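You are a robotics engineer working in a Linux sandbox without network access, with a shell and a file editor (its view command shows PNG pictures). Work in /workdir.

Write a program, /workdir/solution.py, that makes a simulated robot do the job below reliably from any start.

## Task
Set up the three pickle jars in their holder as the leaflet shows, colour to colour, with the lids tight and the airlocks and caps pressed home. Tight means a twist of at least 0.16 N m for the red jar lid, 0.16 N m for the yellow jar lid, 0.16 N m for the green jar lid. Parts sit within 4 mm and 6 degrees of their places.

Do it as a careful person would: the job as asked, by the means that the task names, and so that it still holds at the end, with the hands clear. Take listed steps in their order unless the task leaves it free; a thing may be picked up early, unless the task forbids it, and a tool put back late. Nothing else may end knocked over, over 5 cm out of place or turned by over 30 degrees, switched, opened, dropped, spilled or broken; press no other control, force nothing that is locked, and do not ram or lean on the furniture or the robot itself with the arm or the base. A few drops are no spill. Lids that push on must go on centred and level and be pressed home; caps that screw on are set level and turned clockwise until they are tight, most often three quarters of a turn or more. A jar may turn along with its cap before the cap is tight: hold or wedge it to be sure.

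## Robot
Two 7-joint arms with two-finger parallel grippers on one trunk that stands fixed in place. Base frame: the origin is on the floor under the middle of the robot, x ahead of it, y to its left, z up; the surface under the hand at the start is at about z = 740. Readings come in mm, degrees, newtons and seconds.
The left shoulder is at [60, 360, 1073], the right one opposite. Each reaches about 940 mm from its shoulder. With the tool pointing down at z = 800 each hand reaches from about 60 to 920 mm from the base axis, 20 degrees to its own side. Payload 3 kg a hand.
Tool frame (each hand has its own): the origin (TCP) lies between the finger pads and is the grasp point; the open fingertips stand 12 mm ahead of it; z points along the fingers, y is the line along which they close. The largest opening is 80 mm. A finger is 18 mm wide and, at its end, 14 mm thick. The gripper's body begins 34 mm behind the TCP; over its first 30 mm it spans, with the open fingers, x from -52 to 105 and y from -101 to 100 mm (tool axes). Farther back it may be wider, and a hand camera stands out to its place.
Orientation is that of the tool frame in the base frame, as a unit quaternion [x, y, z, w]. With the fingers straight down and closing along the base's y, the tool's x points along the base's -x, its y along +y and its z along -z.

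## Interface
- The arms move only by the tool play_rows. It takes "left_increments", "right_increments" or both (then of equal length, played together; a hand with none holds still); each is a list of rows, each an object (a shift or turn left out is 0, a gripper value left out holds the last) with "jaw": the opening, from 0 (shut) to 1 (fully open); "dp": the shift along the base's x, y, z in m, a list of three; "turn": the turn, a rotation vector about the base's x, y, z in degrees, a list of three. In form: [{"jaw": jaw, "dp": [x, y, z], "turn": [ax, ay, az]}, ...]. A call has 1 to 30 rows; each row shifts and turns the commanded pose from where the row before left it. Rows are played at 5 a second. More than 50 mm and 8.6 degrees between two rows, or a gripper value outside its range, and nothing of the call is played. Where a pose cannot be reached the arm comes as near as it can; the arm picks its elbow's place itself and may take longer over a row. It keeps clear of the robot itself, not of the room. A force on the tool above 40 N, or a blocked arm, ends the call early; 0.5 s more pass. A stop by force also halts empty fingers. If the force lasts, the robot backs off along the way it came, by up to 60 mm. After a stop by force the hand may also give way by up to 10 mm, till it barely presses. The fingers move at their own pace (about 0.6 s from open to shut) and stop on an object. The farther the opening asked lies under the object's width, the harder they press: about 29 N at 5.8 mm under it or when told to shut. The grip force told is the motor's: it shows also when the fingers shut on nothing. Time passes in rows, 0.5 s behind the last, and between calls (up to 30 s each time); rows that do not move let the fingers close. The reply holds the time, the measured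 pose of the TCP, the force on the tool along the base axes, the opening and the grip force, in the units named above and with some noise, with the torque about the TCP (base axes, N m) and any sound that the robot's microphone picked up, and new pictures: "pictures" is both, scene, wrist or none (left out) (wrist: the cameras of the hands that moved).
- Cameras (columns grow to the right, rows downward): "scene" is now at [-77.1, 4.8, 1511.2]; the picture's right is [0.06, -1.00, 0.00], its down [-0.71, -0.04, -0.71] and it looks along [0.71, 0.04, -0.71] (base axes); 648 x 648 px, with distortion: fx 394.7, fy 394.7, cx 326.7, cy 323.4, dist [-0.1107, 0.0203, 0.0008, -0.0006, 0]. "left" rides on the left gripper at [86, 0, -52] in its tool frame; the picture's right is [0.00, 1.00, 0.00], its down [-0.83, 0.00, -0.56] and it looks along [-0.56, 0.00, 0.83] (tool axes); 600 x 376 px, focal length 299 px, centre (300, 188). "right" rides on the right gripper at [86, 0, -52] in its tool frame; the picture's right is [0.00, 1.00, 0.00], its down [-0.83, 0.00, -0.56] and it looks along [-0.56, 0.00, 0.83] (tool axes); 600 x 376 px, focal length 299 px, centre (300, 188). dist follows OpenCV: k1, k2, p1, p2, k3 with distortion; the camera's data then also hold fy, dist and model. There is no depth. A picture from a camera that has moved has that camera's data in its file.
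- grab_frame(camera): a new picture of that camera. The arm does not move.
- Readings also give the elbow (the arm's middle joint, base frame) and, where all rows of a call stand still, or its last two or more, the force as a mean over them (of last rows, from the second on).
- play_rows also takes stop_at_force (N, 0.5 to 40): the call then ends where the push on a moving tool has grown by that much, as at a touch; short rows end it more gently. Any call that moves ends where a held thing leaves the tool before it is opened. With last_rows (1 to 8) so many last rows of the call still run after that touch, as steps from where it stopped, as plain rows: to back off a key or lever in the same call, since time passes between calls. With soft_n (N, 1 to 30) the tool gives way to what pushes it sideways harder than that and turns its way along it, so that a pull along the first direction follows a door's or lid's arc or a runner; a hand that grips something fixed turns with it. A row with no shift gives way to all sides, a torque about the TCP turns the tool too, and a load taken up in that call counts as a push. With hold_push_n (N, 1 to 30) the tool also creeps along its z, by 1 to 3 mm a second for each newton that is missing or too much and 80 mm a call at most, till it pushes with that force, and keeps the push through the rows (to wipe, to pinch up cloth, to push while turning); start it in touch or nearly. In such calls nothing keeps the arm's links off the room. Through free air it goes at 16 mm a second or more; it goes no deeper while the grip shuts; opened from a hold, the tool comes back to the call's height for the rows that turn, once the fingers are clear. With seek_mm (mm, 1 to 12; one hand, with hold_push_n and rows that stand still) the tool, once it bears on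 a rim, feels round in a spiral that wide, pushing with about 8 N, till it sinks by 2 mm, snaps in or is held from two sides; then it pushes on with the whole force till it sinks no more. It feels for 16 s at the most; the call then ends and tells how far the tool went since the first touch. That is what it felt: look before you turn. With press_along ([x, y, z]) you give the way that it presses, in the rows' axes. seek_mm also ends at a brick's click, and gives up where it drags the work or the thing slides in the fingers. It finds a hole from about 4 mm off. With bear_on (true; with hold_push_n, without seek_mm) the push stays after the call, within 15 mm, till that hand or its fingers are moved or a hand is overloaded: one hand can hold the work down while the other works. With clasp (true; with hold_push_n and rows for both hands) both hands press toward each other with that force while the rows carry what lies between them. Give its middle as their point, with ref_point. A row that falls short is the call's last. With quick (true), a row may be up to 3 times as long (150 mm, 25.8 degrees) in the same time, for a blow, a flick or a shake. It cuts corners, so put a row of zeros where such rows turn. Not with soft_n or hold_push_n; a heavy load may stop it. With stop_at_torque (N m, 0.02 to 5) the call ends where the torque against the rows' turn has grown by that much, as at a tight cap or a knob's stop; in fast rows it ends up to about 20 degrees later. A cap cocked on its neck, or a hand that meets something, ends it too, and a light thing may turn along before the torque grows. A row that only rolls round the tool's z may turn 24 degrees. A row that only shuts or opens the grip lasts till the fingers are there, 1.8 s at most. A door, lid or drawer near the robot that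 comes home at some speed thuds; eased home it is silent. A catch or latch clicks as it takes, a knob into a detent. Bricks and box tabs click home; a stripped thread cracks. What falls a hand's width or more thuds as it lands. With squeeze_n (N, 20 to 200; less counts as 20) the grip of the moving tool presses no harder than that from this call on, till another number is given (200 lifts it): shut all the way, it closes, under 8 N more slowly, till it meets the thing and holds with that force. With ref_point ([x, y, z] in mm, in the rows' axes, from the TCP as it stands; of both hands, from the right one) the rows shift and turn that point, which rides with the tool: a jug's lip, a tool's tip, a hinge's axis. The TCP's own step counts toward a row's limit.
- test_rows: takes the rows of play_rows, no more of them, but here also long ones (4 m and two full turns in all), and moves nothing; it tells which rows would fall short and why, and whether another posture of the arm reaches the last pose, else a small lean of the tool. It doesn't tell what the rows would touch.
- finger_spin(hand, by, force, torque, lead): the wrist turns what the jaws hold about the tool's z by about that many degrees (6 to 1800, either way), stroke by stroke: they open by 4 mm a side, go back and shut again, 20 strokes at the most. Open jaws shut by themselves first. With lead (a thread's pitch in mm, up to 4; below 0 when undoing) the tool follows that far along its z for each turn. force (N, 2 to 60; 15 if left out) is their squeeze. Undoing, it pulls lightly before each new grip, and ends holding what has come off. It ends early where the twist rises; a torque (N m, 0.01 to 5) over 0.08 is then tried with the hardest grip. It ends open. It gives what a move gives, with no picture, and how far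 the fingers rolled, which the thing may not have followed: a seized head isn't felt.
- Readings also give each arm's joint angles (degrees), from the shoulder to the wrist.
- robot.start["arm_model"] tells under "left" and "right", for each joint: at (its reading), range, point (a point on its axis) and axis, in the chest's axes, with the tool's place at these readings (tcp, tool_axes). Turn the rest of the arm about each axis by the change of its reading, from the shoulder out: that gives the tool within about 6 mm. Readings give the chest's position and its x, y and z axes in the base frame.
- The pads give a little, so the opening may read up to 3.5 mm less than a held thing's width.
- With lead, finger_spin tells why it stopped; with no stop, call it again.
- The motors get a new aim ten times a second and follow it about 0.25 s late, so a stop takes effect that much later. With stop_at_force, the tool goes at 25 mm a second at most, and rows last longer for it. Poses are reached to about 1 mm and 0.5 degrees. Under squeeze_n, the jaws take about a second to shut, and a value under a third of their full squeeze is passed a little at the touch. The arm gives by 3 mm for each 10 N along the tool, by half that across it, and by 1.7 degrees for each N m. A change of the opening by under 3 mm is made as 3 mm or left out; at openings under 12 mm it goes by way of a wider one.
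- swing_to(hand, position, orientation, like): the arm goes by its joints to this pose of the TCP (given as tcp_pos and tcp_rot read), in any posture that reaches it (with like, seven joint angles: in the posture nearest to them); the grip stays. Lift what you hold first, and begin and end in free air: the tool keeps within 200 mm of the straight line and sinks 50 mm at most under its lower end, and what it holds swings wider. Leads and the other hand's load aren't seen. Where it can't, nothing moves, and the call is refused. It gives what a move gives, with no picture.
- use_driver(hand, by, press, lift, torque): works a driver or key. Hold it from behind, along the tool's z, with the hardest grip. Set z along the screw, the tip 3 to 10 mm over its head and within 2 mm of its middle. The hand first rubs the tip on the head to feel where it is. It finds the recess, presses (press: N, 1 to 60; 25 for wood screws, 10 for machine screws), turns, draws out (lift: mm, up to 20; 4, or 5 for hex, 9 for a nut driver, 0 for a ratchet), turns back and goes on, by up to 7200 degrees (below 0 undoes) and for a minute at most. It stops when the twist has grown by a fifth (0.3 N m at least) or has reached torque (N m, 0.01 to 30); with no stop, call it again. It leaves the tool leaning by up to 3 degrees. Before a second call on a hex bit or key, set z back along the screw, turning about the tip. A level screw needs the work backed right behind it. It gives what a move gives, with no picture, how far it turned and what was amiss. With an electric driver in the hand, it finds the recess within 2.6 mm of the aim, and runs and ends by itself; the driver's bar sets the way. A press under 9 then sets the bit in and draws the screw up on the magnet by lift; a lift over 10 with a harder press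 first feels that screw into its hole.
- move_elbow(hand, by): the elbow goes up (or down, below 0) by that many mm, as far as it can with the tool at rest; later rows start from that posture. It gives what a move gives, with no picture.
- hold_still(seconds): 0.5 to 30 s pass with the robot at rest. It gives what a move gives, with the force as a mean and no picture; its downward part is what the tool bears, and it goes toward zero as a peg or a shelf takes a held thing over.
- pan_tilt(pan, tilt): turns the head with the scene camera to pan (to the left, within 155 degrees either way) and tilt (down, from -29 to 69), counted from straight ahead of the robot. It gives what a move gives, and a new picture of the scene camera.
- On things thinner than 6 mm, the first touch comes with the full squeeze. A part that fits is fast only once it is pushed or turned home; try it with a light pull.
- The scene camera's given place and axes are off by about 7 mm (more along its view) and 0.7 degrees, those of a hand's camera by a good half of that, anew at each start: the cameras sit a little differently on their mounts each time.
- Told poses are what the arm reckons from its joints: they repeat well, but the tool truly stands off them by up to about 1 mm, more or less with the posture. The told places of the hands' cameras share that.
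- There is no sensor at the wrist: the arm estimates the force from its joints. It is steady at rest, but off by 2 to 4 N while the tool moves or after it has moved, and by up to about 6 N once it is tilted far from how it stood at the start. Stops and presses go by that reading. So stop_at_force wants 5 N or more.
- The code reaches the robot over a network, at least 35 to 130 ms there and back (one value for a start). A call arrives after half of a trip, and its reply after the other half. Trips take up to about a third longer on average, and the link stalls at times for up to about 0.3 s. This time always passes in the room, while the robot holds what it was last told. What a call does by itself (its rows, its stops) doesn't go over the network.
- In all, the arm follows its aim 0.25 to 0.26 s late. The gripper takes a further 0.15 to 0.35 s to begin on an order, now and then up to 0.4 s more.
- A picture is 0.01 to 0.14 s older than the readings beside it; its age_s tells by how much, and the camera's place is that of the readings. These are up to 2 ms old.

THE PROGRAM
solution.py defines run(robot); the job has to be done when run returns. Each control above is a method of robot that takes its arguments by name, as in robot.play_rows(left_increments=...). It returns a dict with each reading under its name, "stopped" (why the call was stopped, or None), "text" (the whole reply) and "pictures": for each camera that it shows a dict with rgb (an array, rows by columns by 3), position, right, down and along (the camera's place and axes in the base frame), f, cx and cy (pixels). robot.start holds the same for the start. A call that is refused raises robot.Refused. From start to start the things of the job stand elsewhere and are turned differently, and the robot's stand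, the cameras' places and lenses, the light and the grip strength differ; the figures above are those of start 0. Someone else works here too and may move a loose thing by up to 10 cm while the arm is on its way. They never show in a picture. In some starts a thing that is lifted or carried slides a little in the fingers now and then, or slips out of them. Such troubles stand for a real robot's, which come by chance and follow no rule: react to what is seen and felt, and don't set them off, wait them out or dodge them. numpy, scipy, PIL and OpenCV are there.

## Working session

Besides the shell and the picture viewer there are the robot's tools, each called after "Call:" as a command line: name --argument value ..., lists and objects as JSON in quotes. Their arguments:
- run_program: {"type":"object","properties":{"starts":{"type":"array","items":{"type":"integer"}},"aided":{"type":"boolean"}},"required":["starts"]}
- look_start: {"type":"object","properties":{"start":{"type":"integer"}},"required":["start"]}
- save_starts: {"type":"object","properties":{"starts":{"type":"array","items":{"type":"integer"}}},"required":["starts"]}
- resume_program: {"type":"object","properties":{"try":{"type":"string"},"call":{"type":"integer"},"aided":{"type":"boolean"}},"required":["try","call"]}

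Start 0 reads:
t: 0.0
left_tcp_pos: [459.0, 252.1, 1009.4]
left_tcp_rot: [0.0, 1.0, 0.0, -0.001]
left_ft_force: [0.0, 0.0, 0.0]
left_torque: [0.0, 0.0, 0.0]
left_width: 80.0
left_gripper_force: 0.1
left_joint angles: [7.9, -18.7, 7.2, 148.3, 3.0, 50.3, 12.9]
left_elbow: [35.0, 353.1, 1399.0]
right_tcp_pos: [492.9, -229.1, 1038.8]
right_tcp_rot: [0.001, 1.0, 0.0, -0.001]
right_ft_force: [0.0, 0.0, 0.0]
right_torque: [0.0, 0.0, 0.0]
right_width: 80.0
right_gripper_force: 0.1
right_joint angles: [9.0, -14.2, 7.6, 139.3, 2.3, 54.9, 15.2]
right_elbow: [60.0, -348.9, 1399.0]
chest position: [0.1, -0.1, 1073.1]
chest axes: [[1.0, -0.0002, 0.0], [0.0002, 1.0, 0.0], [0.0, 0.0, 1.0]]
head pan, tilt: [3.2, 45.1]
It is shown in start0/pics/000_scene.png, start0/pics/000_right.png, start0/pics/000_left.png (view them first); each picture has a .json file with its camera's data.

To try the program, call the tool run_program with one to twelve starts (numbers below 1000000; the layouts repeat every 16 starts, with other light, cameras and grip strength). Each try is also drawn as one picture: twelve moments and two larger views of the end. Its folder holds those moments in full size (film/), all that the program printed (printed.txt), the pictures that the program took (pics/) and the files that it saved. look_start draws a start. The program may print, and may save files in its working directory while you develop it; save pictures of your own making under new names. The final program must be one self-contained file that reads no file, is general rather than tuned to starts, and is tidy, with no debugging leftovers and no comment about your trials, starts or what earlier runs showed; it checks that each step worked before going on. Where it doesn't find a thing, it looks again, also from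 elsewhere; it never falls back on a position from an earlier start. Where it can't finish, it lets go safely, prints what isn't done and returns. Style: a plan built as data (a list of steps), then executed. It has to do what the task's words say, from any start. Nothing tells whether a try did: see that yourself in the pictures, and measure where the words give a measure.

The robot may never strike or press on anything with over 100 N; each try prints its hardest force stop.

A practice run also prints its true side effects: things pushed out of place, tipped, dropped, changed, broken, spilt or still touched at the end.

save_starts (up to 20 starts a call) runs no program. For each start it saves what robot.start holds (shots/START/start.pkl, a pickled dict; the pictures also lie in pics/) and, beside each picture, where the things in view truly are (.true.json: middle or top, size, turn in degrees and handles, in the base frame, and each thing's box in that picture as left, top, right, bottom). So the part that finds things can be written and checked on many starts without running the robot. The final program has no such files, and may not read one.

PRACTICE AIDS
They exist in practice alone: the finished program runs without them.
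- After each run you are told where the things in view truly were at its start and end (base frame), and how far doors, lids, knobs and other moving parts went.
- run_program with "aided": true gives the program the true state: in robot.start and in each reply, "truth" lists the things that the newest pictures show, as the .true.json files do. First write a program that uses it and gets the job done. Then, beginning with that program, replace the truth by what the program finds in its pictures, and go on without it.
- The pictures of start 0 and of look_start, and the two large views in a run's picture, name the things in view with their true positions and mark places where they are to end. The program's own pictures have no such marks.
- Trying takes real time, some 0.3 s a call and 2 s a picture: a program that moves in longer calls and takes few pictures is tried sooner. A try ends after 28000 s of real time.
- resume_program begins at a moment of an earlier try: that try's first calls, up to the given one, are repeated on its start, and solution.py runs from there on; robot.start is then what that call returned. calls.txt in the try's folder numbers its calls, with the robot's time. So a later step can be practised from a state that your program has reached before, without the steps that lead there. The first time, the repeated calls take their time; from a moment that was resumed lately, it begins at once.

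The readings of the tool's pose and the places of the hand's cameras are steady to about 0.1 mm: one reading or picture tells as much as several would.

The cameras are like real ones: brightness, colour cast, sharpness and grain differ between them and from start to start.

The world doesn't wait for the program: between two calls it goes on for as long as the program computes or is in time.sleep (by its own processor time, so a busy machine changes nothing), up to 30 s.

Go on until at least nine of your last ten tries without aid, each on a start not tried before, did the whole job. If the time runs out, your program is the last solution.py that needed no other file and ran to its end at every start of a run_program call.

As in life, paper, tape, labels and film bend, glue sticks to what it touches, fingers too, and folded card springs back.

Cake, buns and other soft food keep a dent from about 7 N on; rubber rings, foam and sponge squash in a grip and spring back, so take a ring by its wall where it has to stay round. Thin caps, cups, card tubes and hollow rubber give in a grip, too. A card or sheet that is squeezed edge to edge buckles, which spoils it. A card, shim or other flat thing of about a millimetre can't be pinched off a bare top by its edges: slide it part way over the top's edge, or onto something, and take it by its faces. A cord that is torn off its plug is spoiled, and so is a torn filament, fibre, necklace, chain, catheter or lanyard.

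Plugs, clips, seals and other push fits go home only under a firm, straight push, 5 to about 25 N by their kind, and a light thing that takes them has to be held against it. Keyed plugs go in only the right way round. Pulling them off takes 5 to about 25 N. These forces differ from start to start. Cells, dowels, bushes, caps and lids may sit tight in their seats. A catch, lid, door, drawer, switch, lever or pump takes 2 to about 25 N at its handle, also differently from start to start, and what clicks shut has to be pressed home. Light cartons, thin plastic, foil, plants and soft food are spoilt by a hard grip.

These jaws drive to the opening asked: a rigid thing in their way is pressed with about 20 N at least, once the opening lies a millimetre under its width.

```bash
cd /workdir; ls -laR . | head -50; cat start0/pics/*.json; nproc; free -g; python3 -c "import numpy, scipy, cv2, PIL; print(numpy.__version__, scipy.__version__, cv2.__version__, PIL.__version__)"
```

```text
.:
total 16
drwxr-xr-x  4 agent agent 4096 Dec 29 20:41 .
drwxr-xr-x 22 root  root  4096 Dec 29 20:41 ..
drwxr-xr-x  2 agent agent 4096 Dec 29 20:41 pics
drwxr-xr-x  3 agent agent 4096 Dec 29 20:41 start0

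./pics:
total 8
drwxr-xr-x 2 agent agent 4096 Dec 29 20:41 .
drwxr-xr-x 4 agent agent 4096 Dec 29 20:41 ..

./start0:
total 12
drwxr-xr-x 3 agent agent 4096 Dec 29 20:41 .
drwxr-xr-x 4 agent agent 4096 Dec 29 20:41 ..
drwxr-xr-x 2 agent agent 4096 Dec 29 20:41 pics

./start0/pics:
total 1276
drwxr-xr-x 2 agent agent   4096 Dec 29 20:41 .
drwxr-xr-x 3 agent agent   4096 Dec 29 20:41 ..
-rw-r--r-- 1 agent agent    193 Jan  1  1970 000_left.json
-rw-r--r-- 1 agent agent 352931 Jan  1  1970 000_left.png
-rw-r--r-- 1 agent agent    196 Jan  1  1970 000_right.json
-rw-r--r-- 1 agent agent 321093 Jan  1  1970 000_right.png
-rw-r--r-- 1 agent agent    272 Jan  1  1970 000_scene.json
-rw-r--r-- 1 agent agent 604619 Jan  1  1970 000_scene.png
{"position": [372.7, 252.4, 1061.5], "right": [-0.0016, 1.0, 0.0004], "down": [0.8275, 0.0011, 0.5615], "along": [0.5615, 0.0013, -0.8275], "f": 298.7, "cx": 300.0, "cy": 188.0, "age_s": 0.047}{"position": [405.9, -228.6, 1090.2], "right": [0.0011, 1.0, -0.0002], "down": [0.8272, -0.0008, 0.5619], "along": [0.5619, -0.0008, -0.8272], "f": 298.7, "cx": 300.0, "cy": 188.0, "age_s": 0.051}{"position": [-77.1, 4.8, 1511.2], "right": [0.0552, -0.9985, 0.0], "down": [-0.7068, -0.0391, -0.7063], "along": [0.7053, 0.039, -0.7079], "f": 394.7, "cx": 326.7, "cy": 323.4, "fy": 394.7, "dist": [-0.1107, 0.0203, 0.0008, -0.0006, 0], "model": "radial", "age_s": 0.031}2
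               total        used        free      shared  buff/cache   available
Mem:               3           0           3           0           0           3
Swap:              0           0           0
2.3.5 1.16.1 4.12.0 12.3.0
```

View /workdir/start0/pics/000_scene.png

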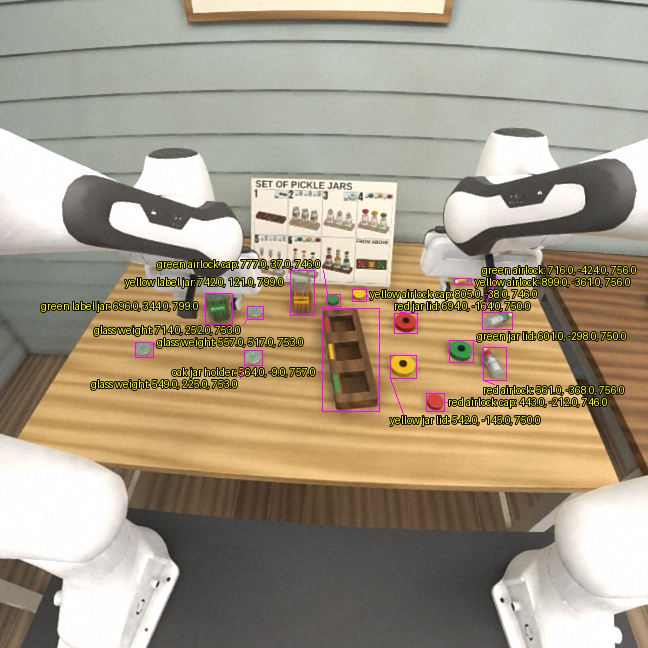

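View /workdir/start0/pics/000_right.png

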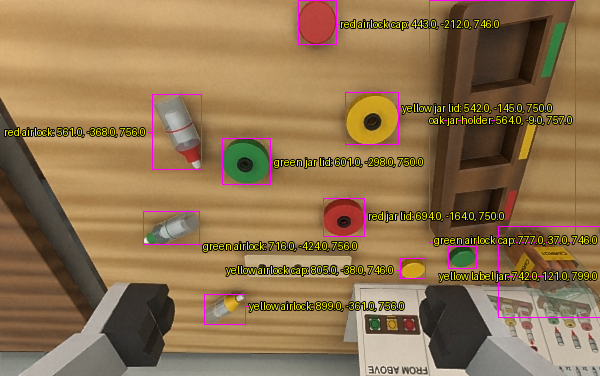

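View /workdir/start0/pics/000_left.png

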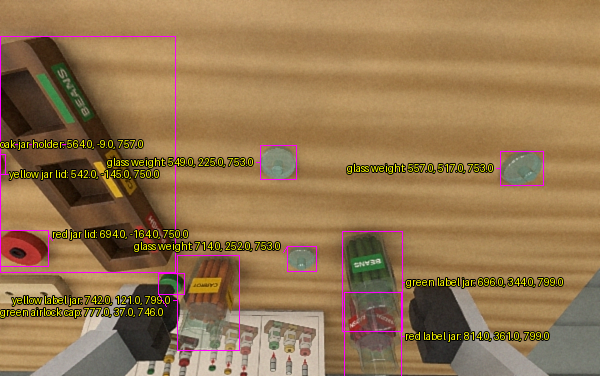

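Call:
save_starts --starts '[0,1,2,3,4,5,6,7,8,9,10,11,12,13,14,15]'

```text
shots/0: start.pkl, pics/000_scene.true.json, pics/000_right.true.json, pics/000_left.true.json
shots/1: start.pkl, pics/000_scene.true.json, pics/000_right.true.json, pics/000_left.true.json
shots/2: start.pkl, pics/000_scene.true.json, pics/000_right.true.json, pics/000_left.true.json
shots/3: start.pkl, pics/000_scene.true.json, pics/000_right.true.json, pics/000_left.true.json
shots/4: start.pkl, pics/000_scene.true.json, pics/000_right.true.json, pics/000_left.true.json
shots/5: start.pkl, pics/000_scene.true.json, pics/000_right.true.json, pics/000_left.true.json
shots/6: start.pkl, pics/000_scene.true.json, pics/000_right.true.json, pics/000_left.true.json
shots/7: start.pkl, pics/000_scene.true.json, pics/000_right.true.json, pics/000_left.true.json
shots/8: start.pkl, pics/000_scene.true.json, pics/000_right.true.json, pics/000_left.true.json
shots/9: start.pkl, pics/000_scene.true.json, pics/000_right.true.json, pics/000_left.true.json
shots/10: start.pkl, pics/000_scene.true.json, pics/000_right.true.json, pics/000_left.true.json
shots/11: start.pkl, pics/000_scene.true.json, pics/000_right.true.json, pics/000_left.true.json
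shots/12: start.pkl, pics/000_scene.true.json, pics/000_right.true.json, pics/000_left.true.json
shots/13: start.pkl, pics/000_scene.true.json, pics/000_right.true.json, pics/000_left.true.json
shots/14: start.pkl, pics/000_scene.true.json, pics/000_right.true.json, pics/000_left.true.json
shots/15: start.pkl, pics/000_scene.true.json, pics/000_right.true.json, pics/000_left.true.json
```

Call:
look_start --start 1

```text
t: 0.0
left_tcp_pos: [562.4, 158.6, 1001.2]
left_tcp_rot: [0.0, 1.0, 0.0, 0.0]
left_ft_force: [0.0, 0.0, 0.0]
left_torque: [0.0, 0.0, 0.0]
left_width: 80.1
left_gripper_force: 0.1
left_joint angles: [13.9, 3.5, 8.0, 125.1, -0.6, 51.4, 22.3]
left_elbow: [155.2, 325.0, 1383.0]
right_tcp_pos: [556.2, -198.0, 1069.4]
right_tcp_rot: [0.0, 1.0, 0.0, -0.001]
right_ft_force: [0.0, 0.0, 0.0]
right_torque: [0.0, 0.0, 0.0]
right_width: 80.1
right_gripper_force: 0.0
right_joint angles: [13.0, -4.1, 5.0, 123.7, 0.4, 60.6, 17.7]
right_elbow: [116.0, -339.9, 1393.9]
chest position: [-0.1, 0.2, 1073.2]
chest axes: [[1.0, -0.0002, 0.0], [0.0002, 1.0, 0.0], [0.0, 0.0, 1.0]]
head pan, tilt: [-3.9, 52.3]
pictures: runs/002_start1/pics/000_scene.png, runs/002_start1/pics/000_right.png, runs/002_start1/pics/000_left.png
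```

```bash
cd /workdir; ls shots/0 shots/0/pics; cat shots/0/pics/000_scene.true.json; echo; cat shots/0/pics/000_left.true.json; echo; python3 -c "
import pickle
d=pickle.load(open('shots/0/start.pkl','rb'))
for k,v in d.items():
    if k=='pictures':
        for c,p in v.items():
            print(c,{a:(b if a!='rgb' else b.shape) for a,b in p.items()})
    else: print(k,':',v)
"
```

```text
shots/0:
pics
start.pkl

shots/0/pics:
000_left.json
000_left.png
000_left.true.json
000_right.json
000_right.png
000_right.true.json
000_scene.json
000_scene.png
000_scene.true.json
{"time_s": 0.0, "things": [{"name": "oak jar holder", "centre": [564.0, -9.0, 757.0], "size": [296.0, 96.0, 34.0], "yaw": -170.0, "tilt": 0, "foot_top_z": [740.0, 774.0], "box": [322, 308, 379, 411]}, {"name": "red label jar", "centre": [814.0, 361.0, 799.0], "size": [58.0, 58.0, 118.0], "yaw": 54.0, "tilt": 0, "foot_top_z": [740.0, 858.0]}, {"name": "glass weight", "centre": [557.0, 517.0, 753.0], "size": [43.0, 43.0, 27.0], "yaw": 91.0, "tilt": 0, "foot_top_z": [740.0, 767.0], "box": [135, 342, 153, 357]}, {"name": "yellow label jar", "centre": [742.0, 121.0, 799.0], "size": [58.0, 58.0, 118.0], "yaw": 92.0, "tilt": 0, "foot_top_z": [740.0, 858.0], "box": [290, 270, 314, 315]}, {"name": "glass weight", "centre": [714.0, 252.0, 753.0], "size": [43.0, 43.0, 27.0], "yaw": -163.0, "tilt": 0, "foot_top_z": [740.0, 767.0], "box": [247, 306, 263, 319]}, {"name": "green label jar", "centre": [696.0, 344.0, 799.0], "size": [58.0, 58.0, 118.0], "yaw": -75.0, "tilt": 0, "foot_top_z": [740.0, 858.0], "box": [205, 293, 232, 324]}, {"name": "glass weight", "centre": [549.0, 225.0, 753.0], "size": [43.0, 43.0, 27.0], "yaw": 53.0, "tilt": 0, "foot_top_z": [740.0, 767.0], "box": [244, 350, 262, 365]}, {"name": "red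 jar lid", "centre": [694.0, -164.0, 750.0], "size": [59.0, 59.0, 20.0], "yaw": 144.0, "tilt": 0, "foot_top_z": [740.0, 759.0], "box": [394, 313, 417, 333]}, {"name": "red airlock", "centre": [561.0, -368.0, 756.0], "size": [32.0, 32.0, 90.0], "yaw": -78.0, "tilt": 90, "foot_top_z": [735.0, 777.0], "box": [483, 347, 506, 380]}, {"name": "red airlock cap", "centre": [443.0, -212.0, 746.0], "size": [38.0, 38.0, 13.0], "yaw": -82.0, "tilt": 0, "foot_top_z": [740.0, 753.0], "box": [426, 393, 444, 411]}, {"name": "yellow jar lid", "centre": [542.0, -145.0, 750.0], "size": [59.0, 59.0, 20.0], "yaw": 28.0, "tilt": 0, "foot_top_z": [740.0, 759.0], "box": [390, 355, 416, 378]}, {"name": "yellow airlock", "centre": [899.0, -361.0, 756.0], "size": [32.0, 32.0, 90.0], "yaw": -48.0, "tilt": 90, "foot_top_z": [740.0, 772.0], "box": [454, 278, 471, 284]}, {"name": "yellow airlock cap", "centre": [805.0, -38.0, 746.0], "size": [38.0, 38.0, 13.0], "yaw": 82.0, "tilt": 0, "foot_top_z": [740.0, 753.0], "box": [352, 289, 366, 301]}, {"name": "green jar lid", "centre": [601.0, -298.0, 750.0], "size": [59.0, 59.0, 20.0], "yaw": 46.0, "tilt": 0, "foot_top_z": [740.0, 760.0], "box": [449, 340, 473, 362]}, {"name": "green airlock", "centre": [716.0, -424.0, 756.0], "size": [32.0, 32.0, 90.0], "yaw": 118.0, "tilt": 90, "foot_top_z": [740.0, 772.0], "box": [482, 312, 512, 329]}, {"name": "green airlock cap", "centre": [777.0, 37.0, 746.0], "size": [38.0, 38.0, 13.0], "yaw": 180.0, "tilt": 0, "foot_top_z": [740.0, 753.0], "box": [327, 294, 340, 306]}]}
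{"time_s": 0.0, "things": [{"name": "oak jar holder", "centre": [564.0, -9.0, 757.0], "size": [296.0, 96.0, 34.0], "yaw": -170.0, "tilt": 0, "foot_top_z": [740.0, 774.0], "box": [0, 36, 175, 272]}, {"name": "red label jar", "centre": [814.0, 361.0, 799.0], "size": [58.0, 58.0, 118.0], "yaw": 54.0, "tilt": 0, "foot_top_z": [740.0, 858.0], "box": [344, 292, 401, 376]}, {"name": "glass weight", "centre": [557.0, 517.0, 753.0], "size": [43.0, 43.0, 27.0], "yaw": 91.0, "tilt": 0, "foot_top_z": [740.0, 767.0], "box": [500, 151, 543, 185]}, {"name": "yellow label jar", "centre": [742.0, 121.0, 799.0], "size": [58.0, 58.0, 118.0], "yaw": 92.0, "tilt": 0, "foot_top_z": [740.0, 858.0], "box": [177, 255, 239, 350]}, {"name": "glass weight", "centre": [714.0, 252.0, 753.0], "size": [43.0, 43.0, 27.0], "yaw": -163.0, "tilt": 0, "foot_top_z": [740.0, 767.0], "box": [287, 246, 316, 271]}, {"name": "green label jar", "centre": [696.0, 344.0, 799.0], "size": [58.0, 58.0, 118.0], "yaw": -75.0, "tilt": 0, "foot_top_z": [740.0, 858.0], "box": [342, 231, 402, 331]}, {"name": "glass weight", "centre": [549.0, 225.0, 753.0], "size": [43.0, 43.0, 27.0], "yaw": 53.0, "tilt": 0, "foot_top_z": [740.0, 767.0], "box": [260, 145, 296, 179]}, {"name": "red jar lid", "centre": [694.0, -164.0, 750.0], "size": [59.0, 59.0, 20.0], "yaw": 144.0, "tilt": 0, "foot_top_z": [740.0, 759.0], "box": [0, 230, 48, 266]}, {"name": "red airlock", "centre": [561.0, -368.0, 756.0], "size": [32.0, 32.0, 90.0], "yaw": -78.0, "tilt": 90, "foot_top_z": [735.0, 777.0]}, {"name": "red airlock cap", "centre": [443.0, -212.0, 746.0], "size": [38.0, 38.0, 13.0], "yaw": -82.0, "tilt": 0, "foot_top_z": [740.0, 753.0]}, {"name": "yellow jar lid", "centre": [542.0, -145.0, 750.0], "size": [59.0, 59.0, 20.0], "yaw": 28.0, "tilt": 0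, "foot_top_z": [740.0, 759.0], "box": [0, 154, 5, 174]}, {"name": "yellow airlock", "centre": [899.0, -361.0, 756.0], "size": [32.0, 32.0, 90.0], "yaw": -48.0, "tilt": 90, "foot_top_z": [740.0, 772.0]}, {"name": "yellow airlock cap", "centre": [805.0, -38.0, 746.0], "size": [38.0, 38.0, 13.0], "yaw": 82.0, "tilt": 0, "foot_top_z": [740.0, 753.0]}, {"name": "green jar lid", "centre": [601.0, -298.0, 750.0], "size": [59.0, 59.0, 20.0], "yaw": 46.0, "tilt": 0, "foot_top_z": [740.0, 760.0]}, {"name": "green airlock", "centre": [716.0, -424.0, 756.0], "size": [32.0, 32.0, 90.0], "yaw": 118.0, "tilt": 90, "foot_top_z": [740.0, 772.0]}, {"name": "green airlock cap", "centre": [777.0, 37.0, 746.0], "size": [38.0, 38.0, 13.0], "yaw": 180.0, "tilt": 0, "foot_top_z": [740.0, 753.0], "box": [158, 273, 184, 294]}]}
stopped : None
text : t: 0.0
left_tcp_pos: [459.0, 252.1, 1009.4]
left_tcp_rot: [0.0, 1.0, 0.0, -0.001]
left_ft_force: [0.0, 0.0, 0.0]
left_torque: [0.0, 0.0, 0.0]
left_width: 80.0
left_gripper_force: 0.1
left_joint angles: [7.9, -18.7, 7.2, 148.3, 3.0, 50.3, 12.9]
left_elbow: [35.0, 353.1, 1399.0]
right_tcp_pos: [492.9, -229.1, 1038.8]
right_tcp_rot: [0.001, 1.0, 0.0, -0.001]
right_ft_force: [0.0, 0.0, 0.0]
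right_torque: [0.0, 0.0, 0.0]
right_width: 80.0
right_gripper_force: 0.1
right_joint angles: [9.0, -14.2, 7.6, 139.3, 2.3, 54.9, 15.2]
right_elbow: [60.0, -348.9, 1399.0]
chest position: [0.1, -0.1, 1073.1]
chest axes: [[1.0, -0.0002, 0.0], [0.0002, 1.0, 0.0], [0.0, 0.0, 1.0]]
head pan, tilt: [3.2, 45.1]
t : 0.0
left_tcp_pos : [459.0, 252.1, 1009.4]
left_tcp_rot : [0.0, 1.0, 0.0, -0.001]
left_ft_force : [0.0, 0.0, 0.0]
left_torque : [0.0, 0.0, 0.0]
left_width : 80.0
left_gripper_force : 0.1
left_joint angles : [7.9, -18.7, 7.2, 148.3, 3.0, 50.3, 12.9]
left_elbow : [35.0, 353.1, 1399.0]
right_tcp_pos : [492.9, -229.1, 1038.8]
right_tcp_rot : [0.001, 1.0, 0.0, -0.001]
right_ft_force : [0.0, 0.0, 0.0]
right_torque : [0.0, 0.0, 0.0]
right_width : 80.0
right_gripper_force : 0.1
right_joint angles : [9.0, -14.2, 7.6, 139.3, 2.3, 54.9, 15.2]
right_elbow : [60.0, -348.9, 1399.0]
chest position : [0.1, -0.1, 1073.1]
chest axes : [[1.0, -0.0002, 0.0], [0.0002, 1.0, 0.0], [0.0, 0.0, 1.0]]
head pan, tilt : [3.2, 45.1]
scene {'position': array([ -77.1,    4.8, 1511.2]), 'right': array([ 0.0552, -0.9985,  0.    ]), 'down': array([-0.7068, -0.0391, -0.7063]), 'along': array([ 0.7053,  0.039 , -0.7079]), 'f': 394.7, 'cx': 326.7, 'cy': 323.4, 'fy': 394.7, 'dist': array([-0.1107,  0.0203,  0.0008, -0.0006,  0.    ]), 'model': 'radial', 'age_s': 0.031, 'rgb': (648, 648, 3)}
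right {'position': array([ 405.9, -228.6, 1090.2]), 'right': array([ 1.1e-03,  1.0e+00, -2.0e-04]), 'down': array([ 8.272e-01, -8.000e-04,  5.619e-01]), 'along': array([ 5.619e-01, -8.000e-04, -8.272e-01]), 'f': 298.7, 'cx': 300.0, 'cy': 188.0, 'age_s': 0.051, 'rgb': (376, 600, 3)}
left {'position': array([ 372.7,  252.4, 1061.5]), 'right': array([-1.6e-03,  1.0e+00,  4.0e-04]), 'down': array([0.8275, 0.0011, 0.5615]), 'along': array([ 0.5615,  0.0013, -0.8275]), 'f': 298.7, 'cx': 300.0, 'cy': 188.0, 'age_s': 0.047, 'rgb': (376, 600, 3)}
arm_model : {'left': {'at': [7.91, -18.69, 7.21, 148.34, 2.98, 50.32, 12.88], 'range': [[-164.0, 164.0], [-99.0, 99.0], [-164.0, 164.0], [6.0, 174.0], [-164.0, 164.0], [-33.0, 179.0], [-209.0, 119.0]], 'point': [[60.0, 360.0, 0.0], [60.0, 360.0, 0.0], [-40.3, 373.9, 299.3], [35.0, 353.0, 325.6], [373.4, 271.6, 143.4], [373.4, 271.6, 143.4], [459.1, 252.1, 36.3]], 'axis': [[0.0, 0.0, -1.0], [0.1376, 0.9905, 0.0], [0.3175, -0.0441, -0.9472], [0.2542, 0.9663, 0.0402], [-0.7498, 0.1706, 0.6393], [0.222, 0.975, 0.0002], [0.0009, -0.0004, 1.0]], 'slides': [False, False, False, False, False, False, False], 'tcp': [459.0, 252.2, -63.7], 'tool_axes': [[-1.0, -0.0009, 0.001], [-0.0009, 1.0, 0.0004], [-0.0009, 0.0004, -1.0]]}, 'right': {'at': [9.02, -14.22, 7.58, 139.25, 2.28, 54.93, 15.15], 'range': [[-164.0, 164.0], [-99.0, 99.0], [-164.0, 164.0], [6.0, 174.0], [-164.0, 164.0], [-33.0, 179.0], [-209.0, 119.0]], 'point': [[60.0, -360.0, 0.0], [60.0, -360.0, 0.0], [-16.7, -372.2, 306.3], [59.9, -349.0, 326.4], [408.1, -251.9, 172.9], [408.1, -251.9, 172.9], [493.0, -229.0, 65.8]], 'axis': [[0.0, 0.0, 1.0], [-0.1568, 0.9876, 0.0], [-0.2427, -0.0385, 0.9693], [-0.2817, 0.959, -0.0324], [0.7898, 0.2126, -0.5754], [-0.2598, 0.9657, 0.0002], [-0.001, -0.0001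, -1.0]], 'slides': [False, False, False, False, False, False, False], 'tcp': [492.9, -229.0, -34.2], 'tool_axes': [[-1.0, 0.0017, 0.001], [0.0017, 1.0, -0.0001], [-0.001, -0.0001, -1.0]]}}
```

View /workdir/runs/002_start1/pics/000_scene.png

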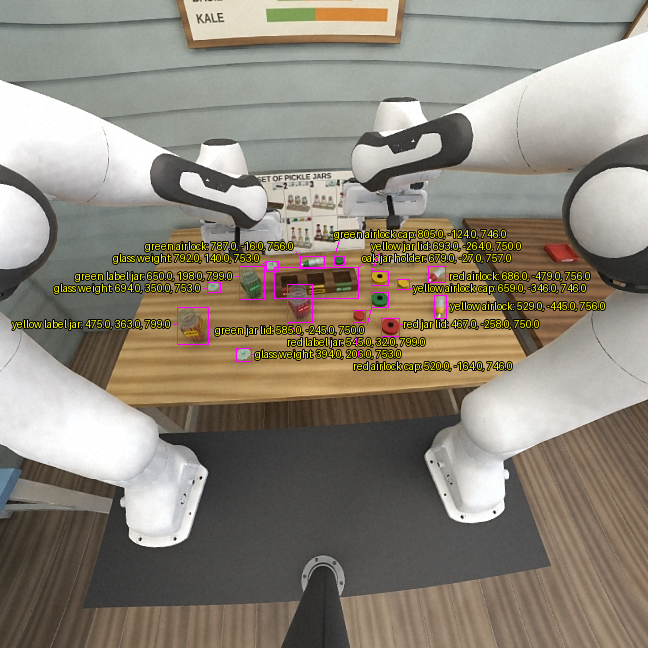

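```bash
cd /workdir; cat > lay.py <<'E'
import json,pickle,glob
for s in range(16):
    T={}
    d=pickle.load(open(f'shots/{s}/start.pkl','rb'))
    th=json.load(open(f'shots/{s}/pics/000_scene.true.json'))['things']
    print('== start',s,'L',d['left_tcp_pos'],'R',d['right_tcp_pos'],'head',d['head pan, tilt'],d['pictures']['scene']['position'],'chest',d['chest position'], len(th))
    print('   '+'; '.join(f"{t['name']} {[int(v) for v in t['centre']]} y{int(t['yaw'])}"+(f" t{t['tilt']}" if t['tilt'] else '') for t in th))
    if s<16: print('   sizes',sorted(set((t['name'].split()[-1],tuple(t['size'])) for t in th)))
E
python3 lay.py
python3 -c "
from PIL import Image
for k in range(4):
    W=Image.new('RGB',(1296,1296))
    for i in range(4):
        W.paste(Image.open(f'shots/{k*4+i}/pics/000_scene.png'),((i%2)*648,(i//2)*648))
    W.save(f'/tmp/sc{k}.png')
"
```

```text
== start 0 L [459.0, 252.1, 1009.4] R [492.9, -229.1, 1038.8] head [3.2, 45.1] [ -77.1    4.8 1511.2] chest [0.1, -0.1, 1073.1] 16
   oak jar holder [564, -9, 757] y-170; red label jar [814, 361, 799] y54; glass weight [557, 517, 753] y91; yellow label jar [742, 121, 799] y92; glass weight [714, 252, 753] y-163; green label jar [696, 344, 799] y-75; glass weight [549, 225, 753] y53; red jar lid [694, -164, 750] y144; red airlock [561, -368, 756] y-78 t90; red airlock cap [443, -212, 746] y-82; yellow jar lid [542, -145, 750] y28; yellow airlock [899, -361, 756] y-48 t90; yellow airlock cap [805, -38, 746] y82; green jar lid [601, -298, 750] y46; green airlock [716, -424, 756] y118 t90; green airlock cap [777, 37, 746] y180
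   sizes [('airlock', (32.0, 32.0, 90.0)), ('cap', (38.0, 38.0, 13.0)), ('holder', (296.0, 96.0, 34.0)), ('jar', (58.0, 58.0, 118.0)), ('lid', (59.0, 59.0, 20.0)), ('weight', (43.0, 43.0, 27.0))]
== start 1 L [562.4, 158.6, 1001.2] R [556.2, -198.0, 1069.4] head [-3.9, 52.3] [ -84.4   -5.4 1500.6] chest [-0.1, 0.2, 1073.2] 16
   oak jar holder [679, -27, 757] y-87; red label jar [545, 32, 799] y29; glass weight [694, 350, 753] y136; yellow label jar [475, 363, 799] y4; glass weight [792, 140, 753] y-53; green label jar [650, 198, 799] y124; glass weight [394, 206, 753] y50; red jar lid [467, -258, 750] y-105; red airlock [686, -479, 756] y-52 t90; red airlock cap [520, -164, 746] y-71; yellow jar lid [693, -264, 750] y-179; yellow airlock [529, -445, 756] y-22 t90; yellow airlock cap [659, -346, 746] y-9; green jar lid [585, -245, 750] y87; green airlock [787, -16, 756] y-77 t90; green airlock cap [805, -124, 746] y-82
   sizes [('airlock', (32.0, 32.0, 90.0)), ('cap', (38.0, 38.0, 13.0)), ('holder', (296.0, 96.0, 34.0)), ('jar', (58.0, 58.0, 118.0)), ('lid', (59.0, 59.0, 20.0)), ('weight', (43.0, 43.0, 27.0))]
== start 2 L [508.8, 217.3, 1064.6] R [613.2, -195.5, 1001.6] head [7.9, 55.5] [ -88.5   10.5 1496.2] chest [-0.0, -0.0, 1073.1] 16
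   oak jar holder [690, 70, 757] y-90; red label jar [823, 425, 799] y-125; glass weight [538, 193, 753] y75; yellow label jar [686, 295, 799] y-175; glass weight [428, 200, 753] y-2; green label jar [644, 423, 799] y-20; glass weight [560, 99, 753] y52; red jar lid [711, -413, 750] y-10; red airlock [716, -220, 756] y-67 t90; red airlock cap [915, -209, 746] y69; yellow jar lid [548, -129, 750] y-144; yellow airlock [798, -409, 756] y-110 t90; yellow airlock cap [596, -317, 746] y-2; green jar lid [509, -326, 750] y-81; green airlock [811, 71, 756] y-36 t90; green airlock cap [503, -5, 746] y-10
   sizes [('airlock', (32.0, 32.0, 90.0)), ('cap', (38.0, 38.0, 13.0)), ('holder', (296.0, 96.0, 34.0)), ('jar', (58.0, 58.0, 118.0)), ('lid', (59.0, 59.0, 20.0)), ('weight', (43.0, 43.0, 27.0))]
== start 3 L [462.6, 230.8, 989.2] R [600.1, -184.1, 1034.9] head [-0.5, 42.4] [-7.4600e+01 -8.0000e-01  1.5153e+03] chest [-0.1, 0.1, 1073.0] 16
   oak jar holder [767, 112, 757] y83; red label jar [878, 421, 799] y141; glass weight [739, 374, 753] y-14; yellow label jar [611, 413, 799] y-137; glass weight [652, 278, 753] y151; green label jar [535, 253, 799] y-131; glass weight [945, 295, 753] y-56; red jar lid [437, -134, 750] y-29; red airlock [514, -344, 756] y8 t90; red airlock cap [649, 105, 746] y-153; yellow jar lid [510, 60, 750] y-99; yellow airlock [666, -99, 756] y169 t90; yellow airlock cap [626, 6, 746] y-59; green jar lid [598, -229, 750] y53; green airlock [830, -132, 756] y95 t90; green airlock cap [802, -385, 746] y40
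   sizes [('airlock', (32.0, 32.0, 90.0)), ('cap', (38.0, 38.0, 13.0)), ('holder', (296.0, 96.0, 34.0)), ('jar', (58.0, 58.0, 118.0)), ('lid', (59.0, 59.0, 20.0)), ('weight', (43.0, 43.0, 27.0))]
== start 4 L [565.3, 242.9, 1094.1] R [589.2, -237.9, 994.7] head [-0.9, 46.3] [-7.8100e+01 -1.3000e+00  1.5093e+03] chest [-0.0, 0.2, 1073.1] 16
   oak jar holder [640, 120, 757] y-90; red label jar [487, 358, 799] y-94; glass weight [534, 49, 753] y65; yellow label jar [872, 457, 799] y121; glass weight [593, 338, 753] y-160; green label jar [685, 358, 799] y-9; glass weight [776, 79, 753] y3; red jar lid [579, -212, 750] y-12; red airlock [780, -8, 756] y-126 t90; red airlock cap [532, -88, 746] y-106; yellow jar lid [469, 184, 750] y-40; yellow airlock [719, -13, 756] y55 t90; yellow airlock cap [921, -183, 746] y111; green jar lid [408, -115, 750] y113; green airlock [719, -348, 756] y-68 t90; green airlock cap [641, -410, 746] y0
   sizes [('airlock', (32.0, 32.0, 90.0)), ('cap', (38.0, 38.0, 13.0)), ('holder', (296.0, 96.0, 34.0)), ('jar', (58.0, 58.0, 118.0)), ('lid', (59.0, 59.0, 20.0)), ('weight', (43.0, 43.0, 27.0))]
== start 5 L [556.0, 241.0, 1080.2] R [604.9, -290.3, 1053.5] head [3.7, 47.3] [ -79.2    5.4 1507.7] chest [0.0, -0.2, 1073.1] 16
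   oak jar holder [690, 70, 757] y-90; red label jar [515, 127, 799] y164; glass weight [591, 343, 753] y-51; yellow label jar [944, 412, 799] y-80; glass weight [672, 387, 753] y144; green label jar [775, 287, 799] y-147; glass weight [812, 114, 753] y164; red jar lid [464, -139, 750] y-56; red airlock [555, -22, 756] y125 t90; red airlock cap [648, 261, 746] y-164; yellow jar lid [596, -149, 750] y87; yellow airlock [783, -380, 756] y-87 t90; yellow airlock cap [715, -362, 746] y101; green jar lid [658, -244, 750] y-110; green airlock [561, -255, 756] y-115 t90; green airlock cap [628, -383, 746] y57
   sizes [('airlock', (32.0, 32.0, 90.0)), ('cap', (38.0, 38.0, 13.0)), ('holder', (296.0, 96.0, 34.0)), ('jar', (58.0, 58.0, 118.0)), ('lid', (59.0, 59.0, 20.0)), ('weight', (43.0, 43.0, 27.0))]
== start 6 L [624.3, 264.1, 1008.2] R [634.0, -229.2, 1009.1] head [3.9, 49.2] [ -81.1    5.7 1505.1] chest [-0.0, -0.2, 1073.0] 16
   oak jar holder [781, 68, 757] y-88; red label jar [467, 397, 799] y-127; glass weight [665, 228, 753] y-62; yellow label jar [533, 232, 799] y-163; glass weight [546, 48, 753] y-126; green label jar [796, 406, 799] y-95; glass weight [563, 426, 753] y-111; red jar lid [400, -126, 750] y137; red airlock [845, -339, 756] y-102 t90; red airlock cap [678, -19, 746] y87; yellow jar lid [611, -143, 750] y30; yellow airlock [558, -301, 756] y-124 t90; yellow airlock cap [533, -387, 746] y175; green jar lid [716, -211, 750] y-89; green airlock [715, -330, 756] y68 t90; green airlock cap [556, -30, 746] y-86
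   sizes [('airlock', (32.0, 32.0, 90.0)), ('cap', (38.0, 38.0, 13.0)), ('holder', (296.0, 96.0, 34.0)), ('jar', (58.0, 58.0, 118.0)), ('lid', (59.0, 59.0, 20.0)), ('weight', (43.0, 43.0, 27.0))]
== start 7 L [594.9, 231.6, 1080.0] R [608.2, -321.1, 1068.6] head [-3.1, 52.4] [ -84.5   -4.3 1500.5] chest [0.0, -0.1, 1073.0] 16
   oak jar holder [643, 45, 757] y-95; red label jar [821, 303, 799] y38; glass weight [513, 12, 753] y-25; yellow label jar [512, 232, 799] y20; glass weight [430, 287, 753] y177; green label jar [650, 339, 799] y-92; glass weight [633, 257, 753] y58; red jar lid [574, -372, 750] y-86; red airlock [622, -469, 756] y59 t90; red airlock cap [400, 12, 746] y-163; yellow jar lid [578, -189, 750] y-100; yellow airlock [464, -206, 756] y-116 t90; yellow airlock cap [450, -313, 746] y-90; green jar lid [623, -283, 750] y-108; green airlock [753, 54, 756] y-92 t90; green airlock cap [825, -337, 746] y74
   sizes [('airlock', (32.0, 32.0, 90.0)), ('cap', (38.0, 38.0, 13.0)), ('holder', (296.0, 96.0, 34.0)), ('jar', (58.0, 58.0, 118.0)), ('lid', (59.0, 59.0, 20.0)), ('weight', (43.0, 43.0, 27.0))]
== start 8 L [456.2, 357.0, 1066.1] R [636.4, -126.9, 1081.5] head [5.8, 45.8] [ -78.1    8.7 1510. ] chest [-0.1, -0.2, 1073.0] 16
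   oak jar holder [713, 135, 757] y-89; red label jar [710, 411, 799] y72; glass weight [480, 450, 753] y-133; yellow label jar [521, 212, 799] y-84; glass weight [841, 214, 753] y-115; green label jar [831, 437, 799] y156; glass weight [509, 332, 753] y81; red jar lid [740, -389, 750] y-11; red airlock [515, -147, 756] y-40 t90; red airlock cap [634, -62, 746] y153; yellow jar lid [550, 81, 750] y73; yellow airlock [744, -185, 756] y-150 t90; yellow airlock cap [564, -240, 746] y-179; green jar lid [517, -51, 750] y8; green airlock [861, 70, 756] y-38 t90; green airlock cap [609, 212, 746] y-175
   sizes [('airlock', (32.0, 32.0, 90.0)), ('cap', (38.0, 38.0, 13.0)), ('holder', (296.0, 96.0, 34.0)), ('jar', (58.0, 58.0, 118.0)), ('lid', (59.0, 59.0, 20.0)), ('weight', (43.0, 43.0, 27.0))]
== start 9 L [490.4, 300.2, 1049.1] R [648.1, -234.0, 1081.3] head [5.5, 39.2] [ -72.6    8.8 1520.3] chest [0.1, -0.1, 1073.0] 16
   oak jar holder [714, 95, 757] y-91; red label jar [688, 486, 799] y131; glass weight [483, 87, 753] y52; yellow label jar [962, 382, 799] y-74; glass weight [570, 411, 753] y-169; green label jar [405, 187, 799] y-156; glass weight [586, 317, 753] y-76; red jar lid [875, -153, 750] y76; red airlock [825, 79, 756] y126 t90; red airlock cap [509, 167, 746] y-89; yellow jar lid [688, -114, 750] y89; yellow airlock [470, -228, 756] y91 t90; yellow airlock cap [581, -213, 746] y22; green jar lid [575, -103, 750] y-165; green airlock [732, -294, 756] y-85 t90; green airlock cap [627, -330, 746] y-7
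   sizes [('airlock', (32.0, 32.0, 90.0)), ('cap', (38.0, 38.0, 13.0)), ('holder', (296.0, 96.0, 34.0)), ('jar', (58.0, 58.0, 118.0)), ('lid', (59.0, 59.0, 20.0)), ('weight', (43.0, 43.0, 27.0))]
== start 10 L [533.6, 194.5, 1087.6] R [569.9, -284.5, 1006.0] head [-1.4, 46.5] [ -78.3   -2.1 1509.1] chest [-0.0, 0.1, 1073.0] 16
   oak jar holder [622, -10, 757] y-91; red label jar [508, 159, 799] y-106; glass weight [489, 333, 753] y-119; yellow label jar [649, 457, 799] y-92; glass weight [438, 38, 753] y136; green label jar [635, 269, 799] y-34; glass weight [730, 255, 753] y128; red jar lid [518, -440, 750] y113; red airlock [734, -154, 756] y-40 t90; red airlock cap [576, -261, 746] y149; yellow jar lid [735, 62, 750] y-165; yellow airlock [505, -131, 756] y-21 t90; yellow airlock cap [658, -350, 746] y97; green jar lid [482, -230, 750] y149; green airlock [504, -59, 756] y105 t90; green airlock cap [915, -393, 746] y121
   sizes [('airlock', (32.0, 32.0, 90.0)), ('cap', (38.0, 38.0, 13.0)), ('holder', (296.0, 96.0, 34.0)), ('jar', (58.0, 58.0, 118.0)), ('lid', (59.0, 59.0, 20.0)), ('weight', (43.0, 43.0, 27.0))]
== start 11 L [498.3, 169.8, 1035.6] R [583.6, -231.5, 1077.1] head [0.1, 45.0] [-7.6900e+01  2.0000e-01  1.5112e+03] chest [-0.0, -0.2, 1073.2] 16
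   oak jar holder [761, 14, 757] y-91; red label jar [731, 431, 799] y58; glass weight [801, 225, 753] y145; yellow label jar [603, 98, 799] y81; glass weight [943, 352, 753] y-165; green label jar [715, 214, 799] y103; glass weight [696, 337, 753] y61; red jar lid [581, -255, 750] y0; red airlock [864, -81, 756] y73 t90; red airlock cap [521, -156, 746] y70; yellow jar lid [690, -388, 750] y-1; yellow airlock [641, -145, 756] y50 t90; yellow airlock cap [546, -21, 746] y61; green jar lid [721, -287, 750] y-157; green airlock [817, -451, 756] y-39 t90; green airlock cap [558, -345, 746] y-161
   sizes [('airlock', (32.0, 32.0, 90.0)), ('cap', (38.0, 38.0, 13.0)), ('holder', (296.0, 96.0, 34.0)), ('jar', (58.0, 58.0, 118.0)), ('lid', (59.0, 59.0, 20.0)), ('weight', (43.0, 43.0, 27.0))]
== start 12 L [470.1, 228.1, 1077.6] R [643.0, -189.9, 1057.3] head [1.5, 54.2] [ -86.4    2.  1498. ] chest [0.1, -0.0, 1073.1] 16
   oak jar holder [649, -8, 757] y-88; red label jar [478, 106, 799] y139; glass weight [745, 445, 753] y-5; yellow label jar [536, 396, 799] y-48; glass weight [597, 283, 753] y-58; green label jar [774, 310, 799] y-141; glass weight [360, 110, 753] y-101; red jar lid [578, -426, 750] y25; red airlock [815, -265, 756] y-93 t90; red airlock cap [761, 131, 746] y-110; yellow jar lid [493, -308, 750] y180; yellow airlock [844, -406, 756] y-65 t90; yellow airlock cap [758, -457, 746] y6; green jar lid [647, -262, 750] y30; green airlock [764, -96, 756] y89 t90; green airlock cap [505, 12, 746] y96
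   sizes [('airlock', (32.0, 32.0, 90.0)), ('cap', (38.0, 38.0, 13.0)), ('holder', (296.0, 96.0, 34.0)), ('jar', (58.0, 58.0, 118.0)), ('lid', (59.0, 59.0, 20.0)), ('weight', (43.0, 43.0, 27.0))]
== start 13 L [493.0, 202.0, 994.3] R [481.6, -299.0, 1041.4] head [-3.8, 48.4] [ -80.3   -5.5 1506.3] chest [-0.2, -0.1, 1073.0] 16
   oak jar holder [632, -14, 757] y-92; red label jar [686, 198, 799] y13; glass weight [690, 379, 753] y-20; yellow label jar [481, 266, 799] y-98; glass weight [549, 373, 753] y-60; green label jar [752, 107, 799] y166; glass weight [424, 16, 753] y-71; red jar lid [643, -487, 750] y84; red airlock [780, -147, 756] y105 t90; red airlock cap [535, -153, 746] y74; yellow jar lid [518, -63, 750] y11; yellow airlock [399, -282, 756] y161 t90; yellow airlock cap [653, -282, 746] y2; green jar lid [826, -298, 750] y104; green airlock [767, -39, 756] y65 t90; green airlock cap [557, -217, 746] y-96
   sizes [('airlock', (32.0, 32.0, 90.0)), ('cap', (38.0, 38.0, 13.0)), ('holder', (296.0, 96.0, 34.0)), ('jar', (58.0, 58.0, 118.0)), ('lid', (59.0, 59.0, 20.0)), ('weight', (43.0, 43.0, 27.0))]
== start 14 L [608.3, 333.9, 1081.8] R [608.9, -167.0, 1027.9] head [9.4, 44.9] [ -78.    14.2 1511.3] chest [0.1, -0.1, 1073.1] 16
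   oak jar holder [660, 172, 757] y-97; red label jar [779, 406, 799] y57; glass weight [481, 217, 753] y156; yellow label jar [528, 102, 799] y119; glass weight [577, 537, 753] y-103; green label jar [737, 543, 799] y165; glass weight [804, 292, 753] y-32; red jar lid [905, -267, 750] y-165; red airlock [472, -13, 756] y48 t90; red airlock cap [701, -52, 746] y-27; yellow jar lid [692, -135, 750] y59; yellow airlock [688, -302, 756] y51 t90; yellow airlock cap [571, -59, 746] y-5; green jar lid [793, 164, 750] y125; green airlock [799, 23, 756] y119 t90; green airlock cap [445, -228, 746] y-68
   sizes [('airlock', (32.0, 32.0, 90.0)), ('cap', (38.0, 38.0, 13.0)), ('holder', (296.0, 96.0, 34.0)), ('jar', (58.0, 58.0, 118.0)), ('lid', (59.0, 59.0, 20.0)), ('weight', (43.0, 43.0, 27.0))]
== start 15 L [493.7, 362.0, 1084.5] R [626.6, -129.8, 988.6] head [6.3, 48.1] [ -80.3    9.2 1506.7] chest [-0.0, 0.1, 1073.1] 16
   oak jar holder [635, 173, 757] y179; red label jar [853, 327, 799] y66; glass weight [573, 545, 753] y44; yellow label jar [472, 369, 799] y101; glass weight [728, 395, 753] y-61; green label jar [639, 412, 799] y-118; glass weight [608, 309, 753] y-110; red jar lid [505, -29, 750] y-46; red airlock [855, 141, 756] y2 t90; red airlock cap [848, 69, 746] y-102; yellow jar lid [736, -148, 750] y-169; yellow airlock [729, 9, 756] y-30 t90; yellow airlock cap [611, -125, 746] y-36; green jar lid [728, -253, 750] y-18; green airlock [644, 16, 756] y86 t90; green airlock cap [756, -341, 746] y-63
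   sizes [('airlock', (32.0, 32.0, 90.0)), ('cap', (38.0, 38.0, 13.0)), ('holder', (296.0, 96.0, 34.0)), ('jar', (58.0, 58.0, 118.0)), ('lid', (59.0, 59.0, 20.0)), ('weight', (43.0, 43.0, 27.0))]
```

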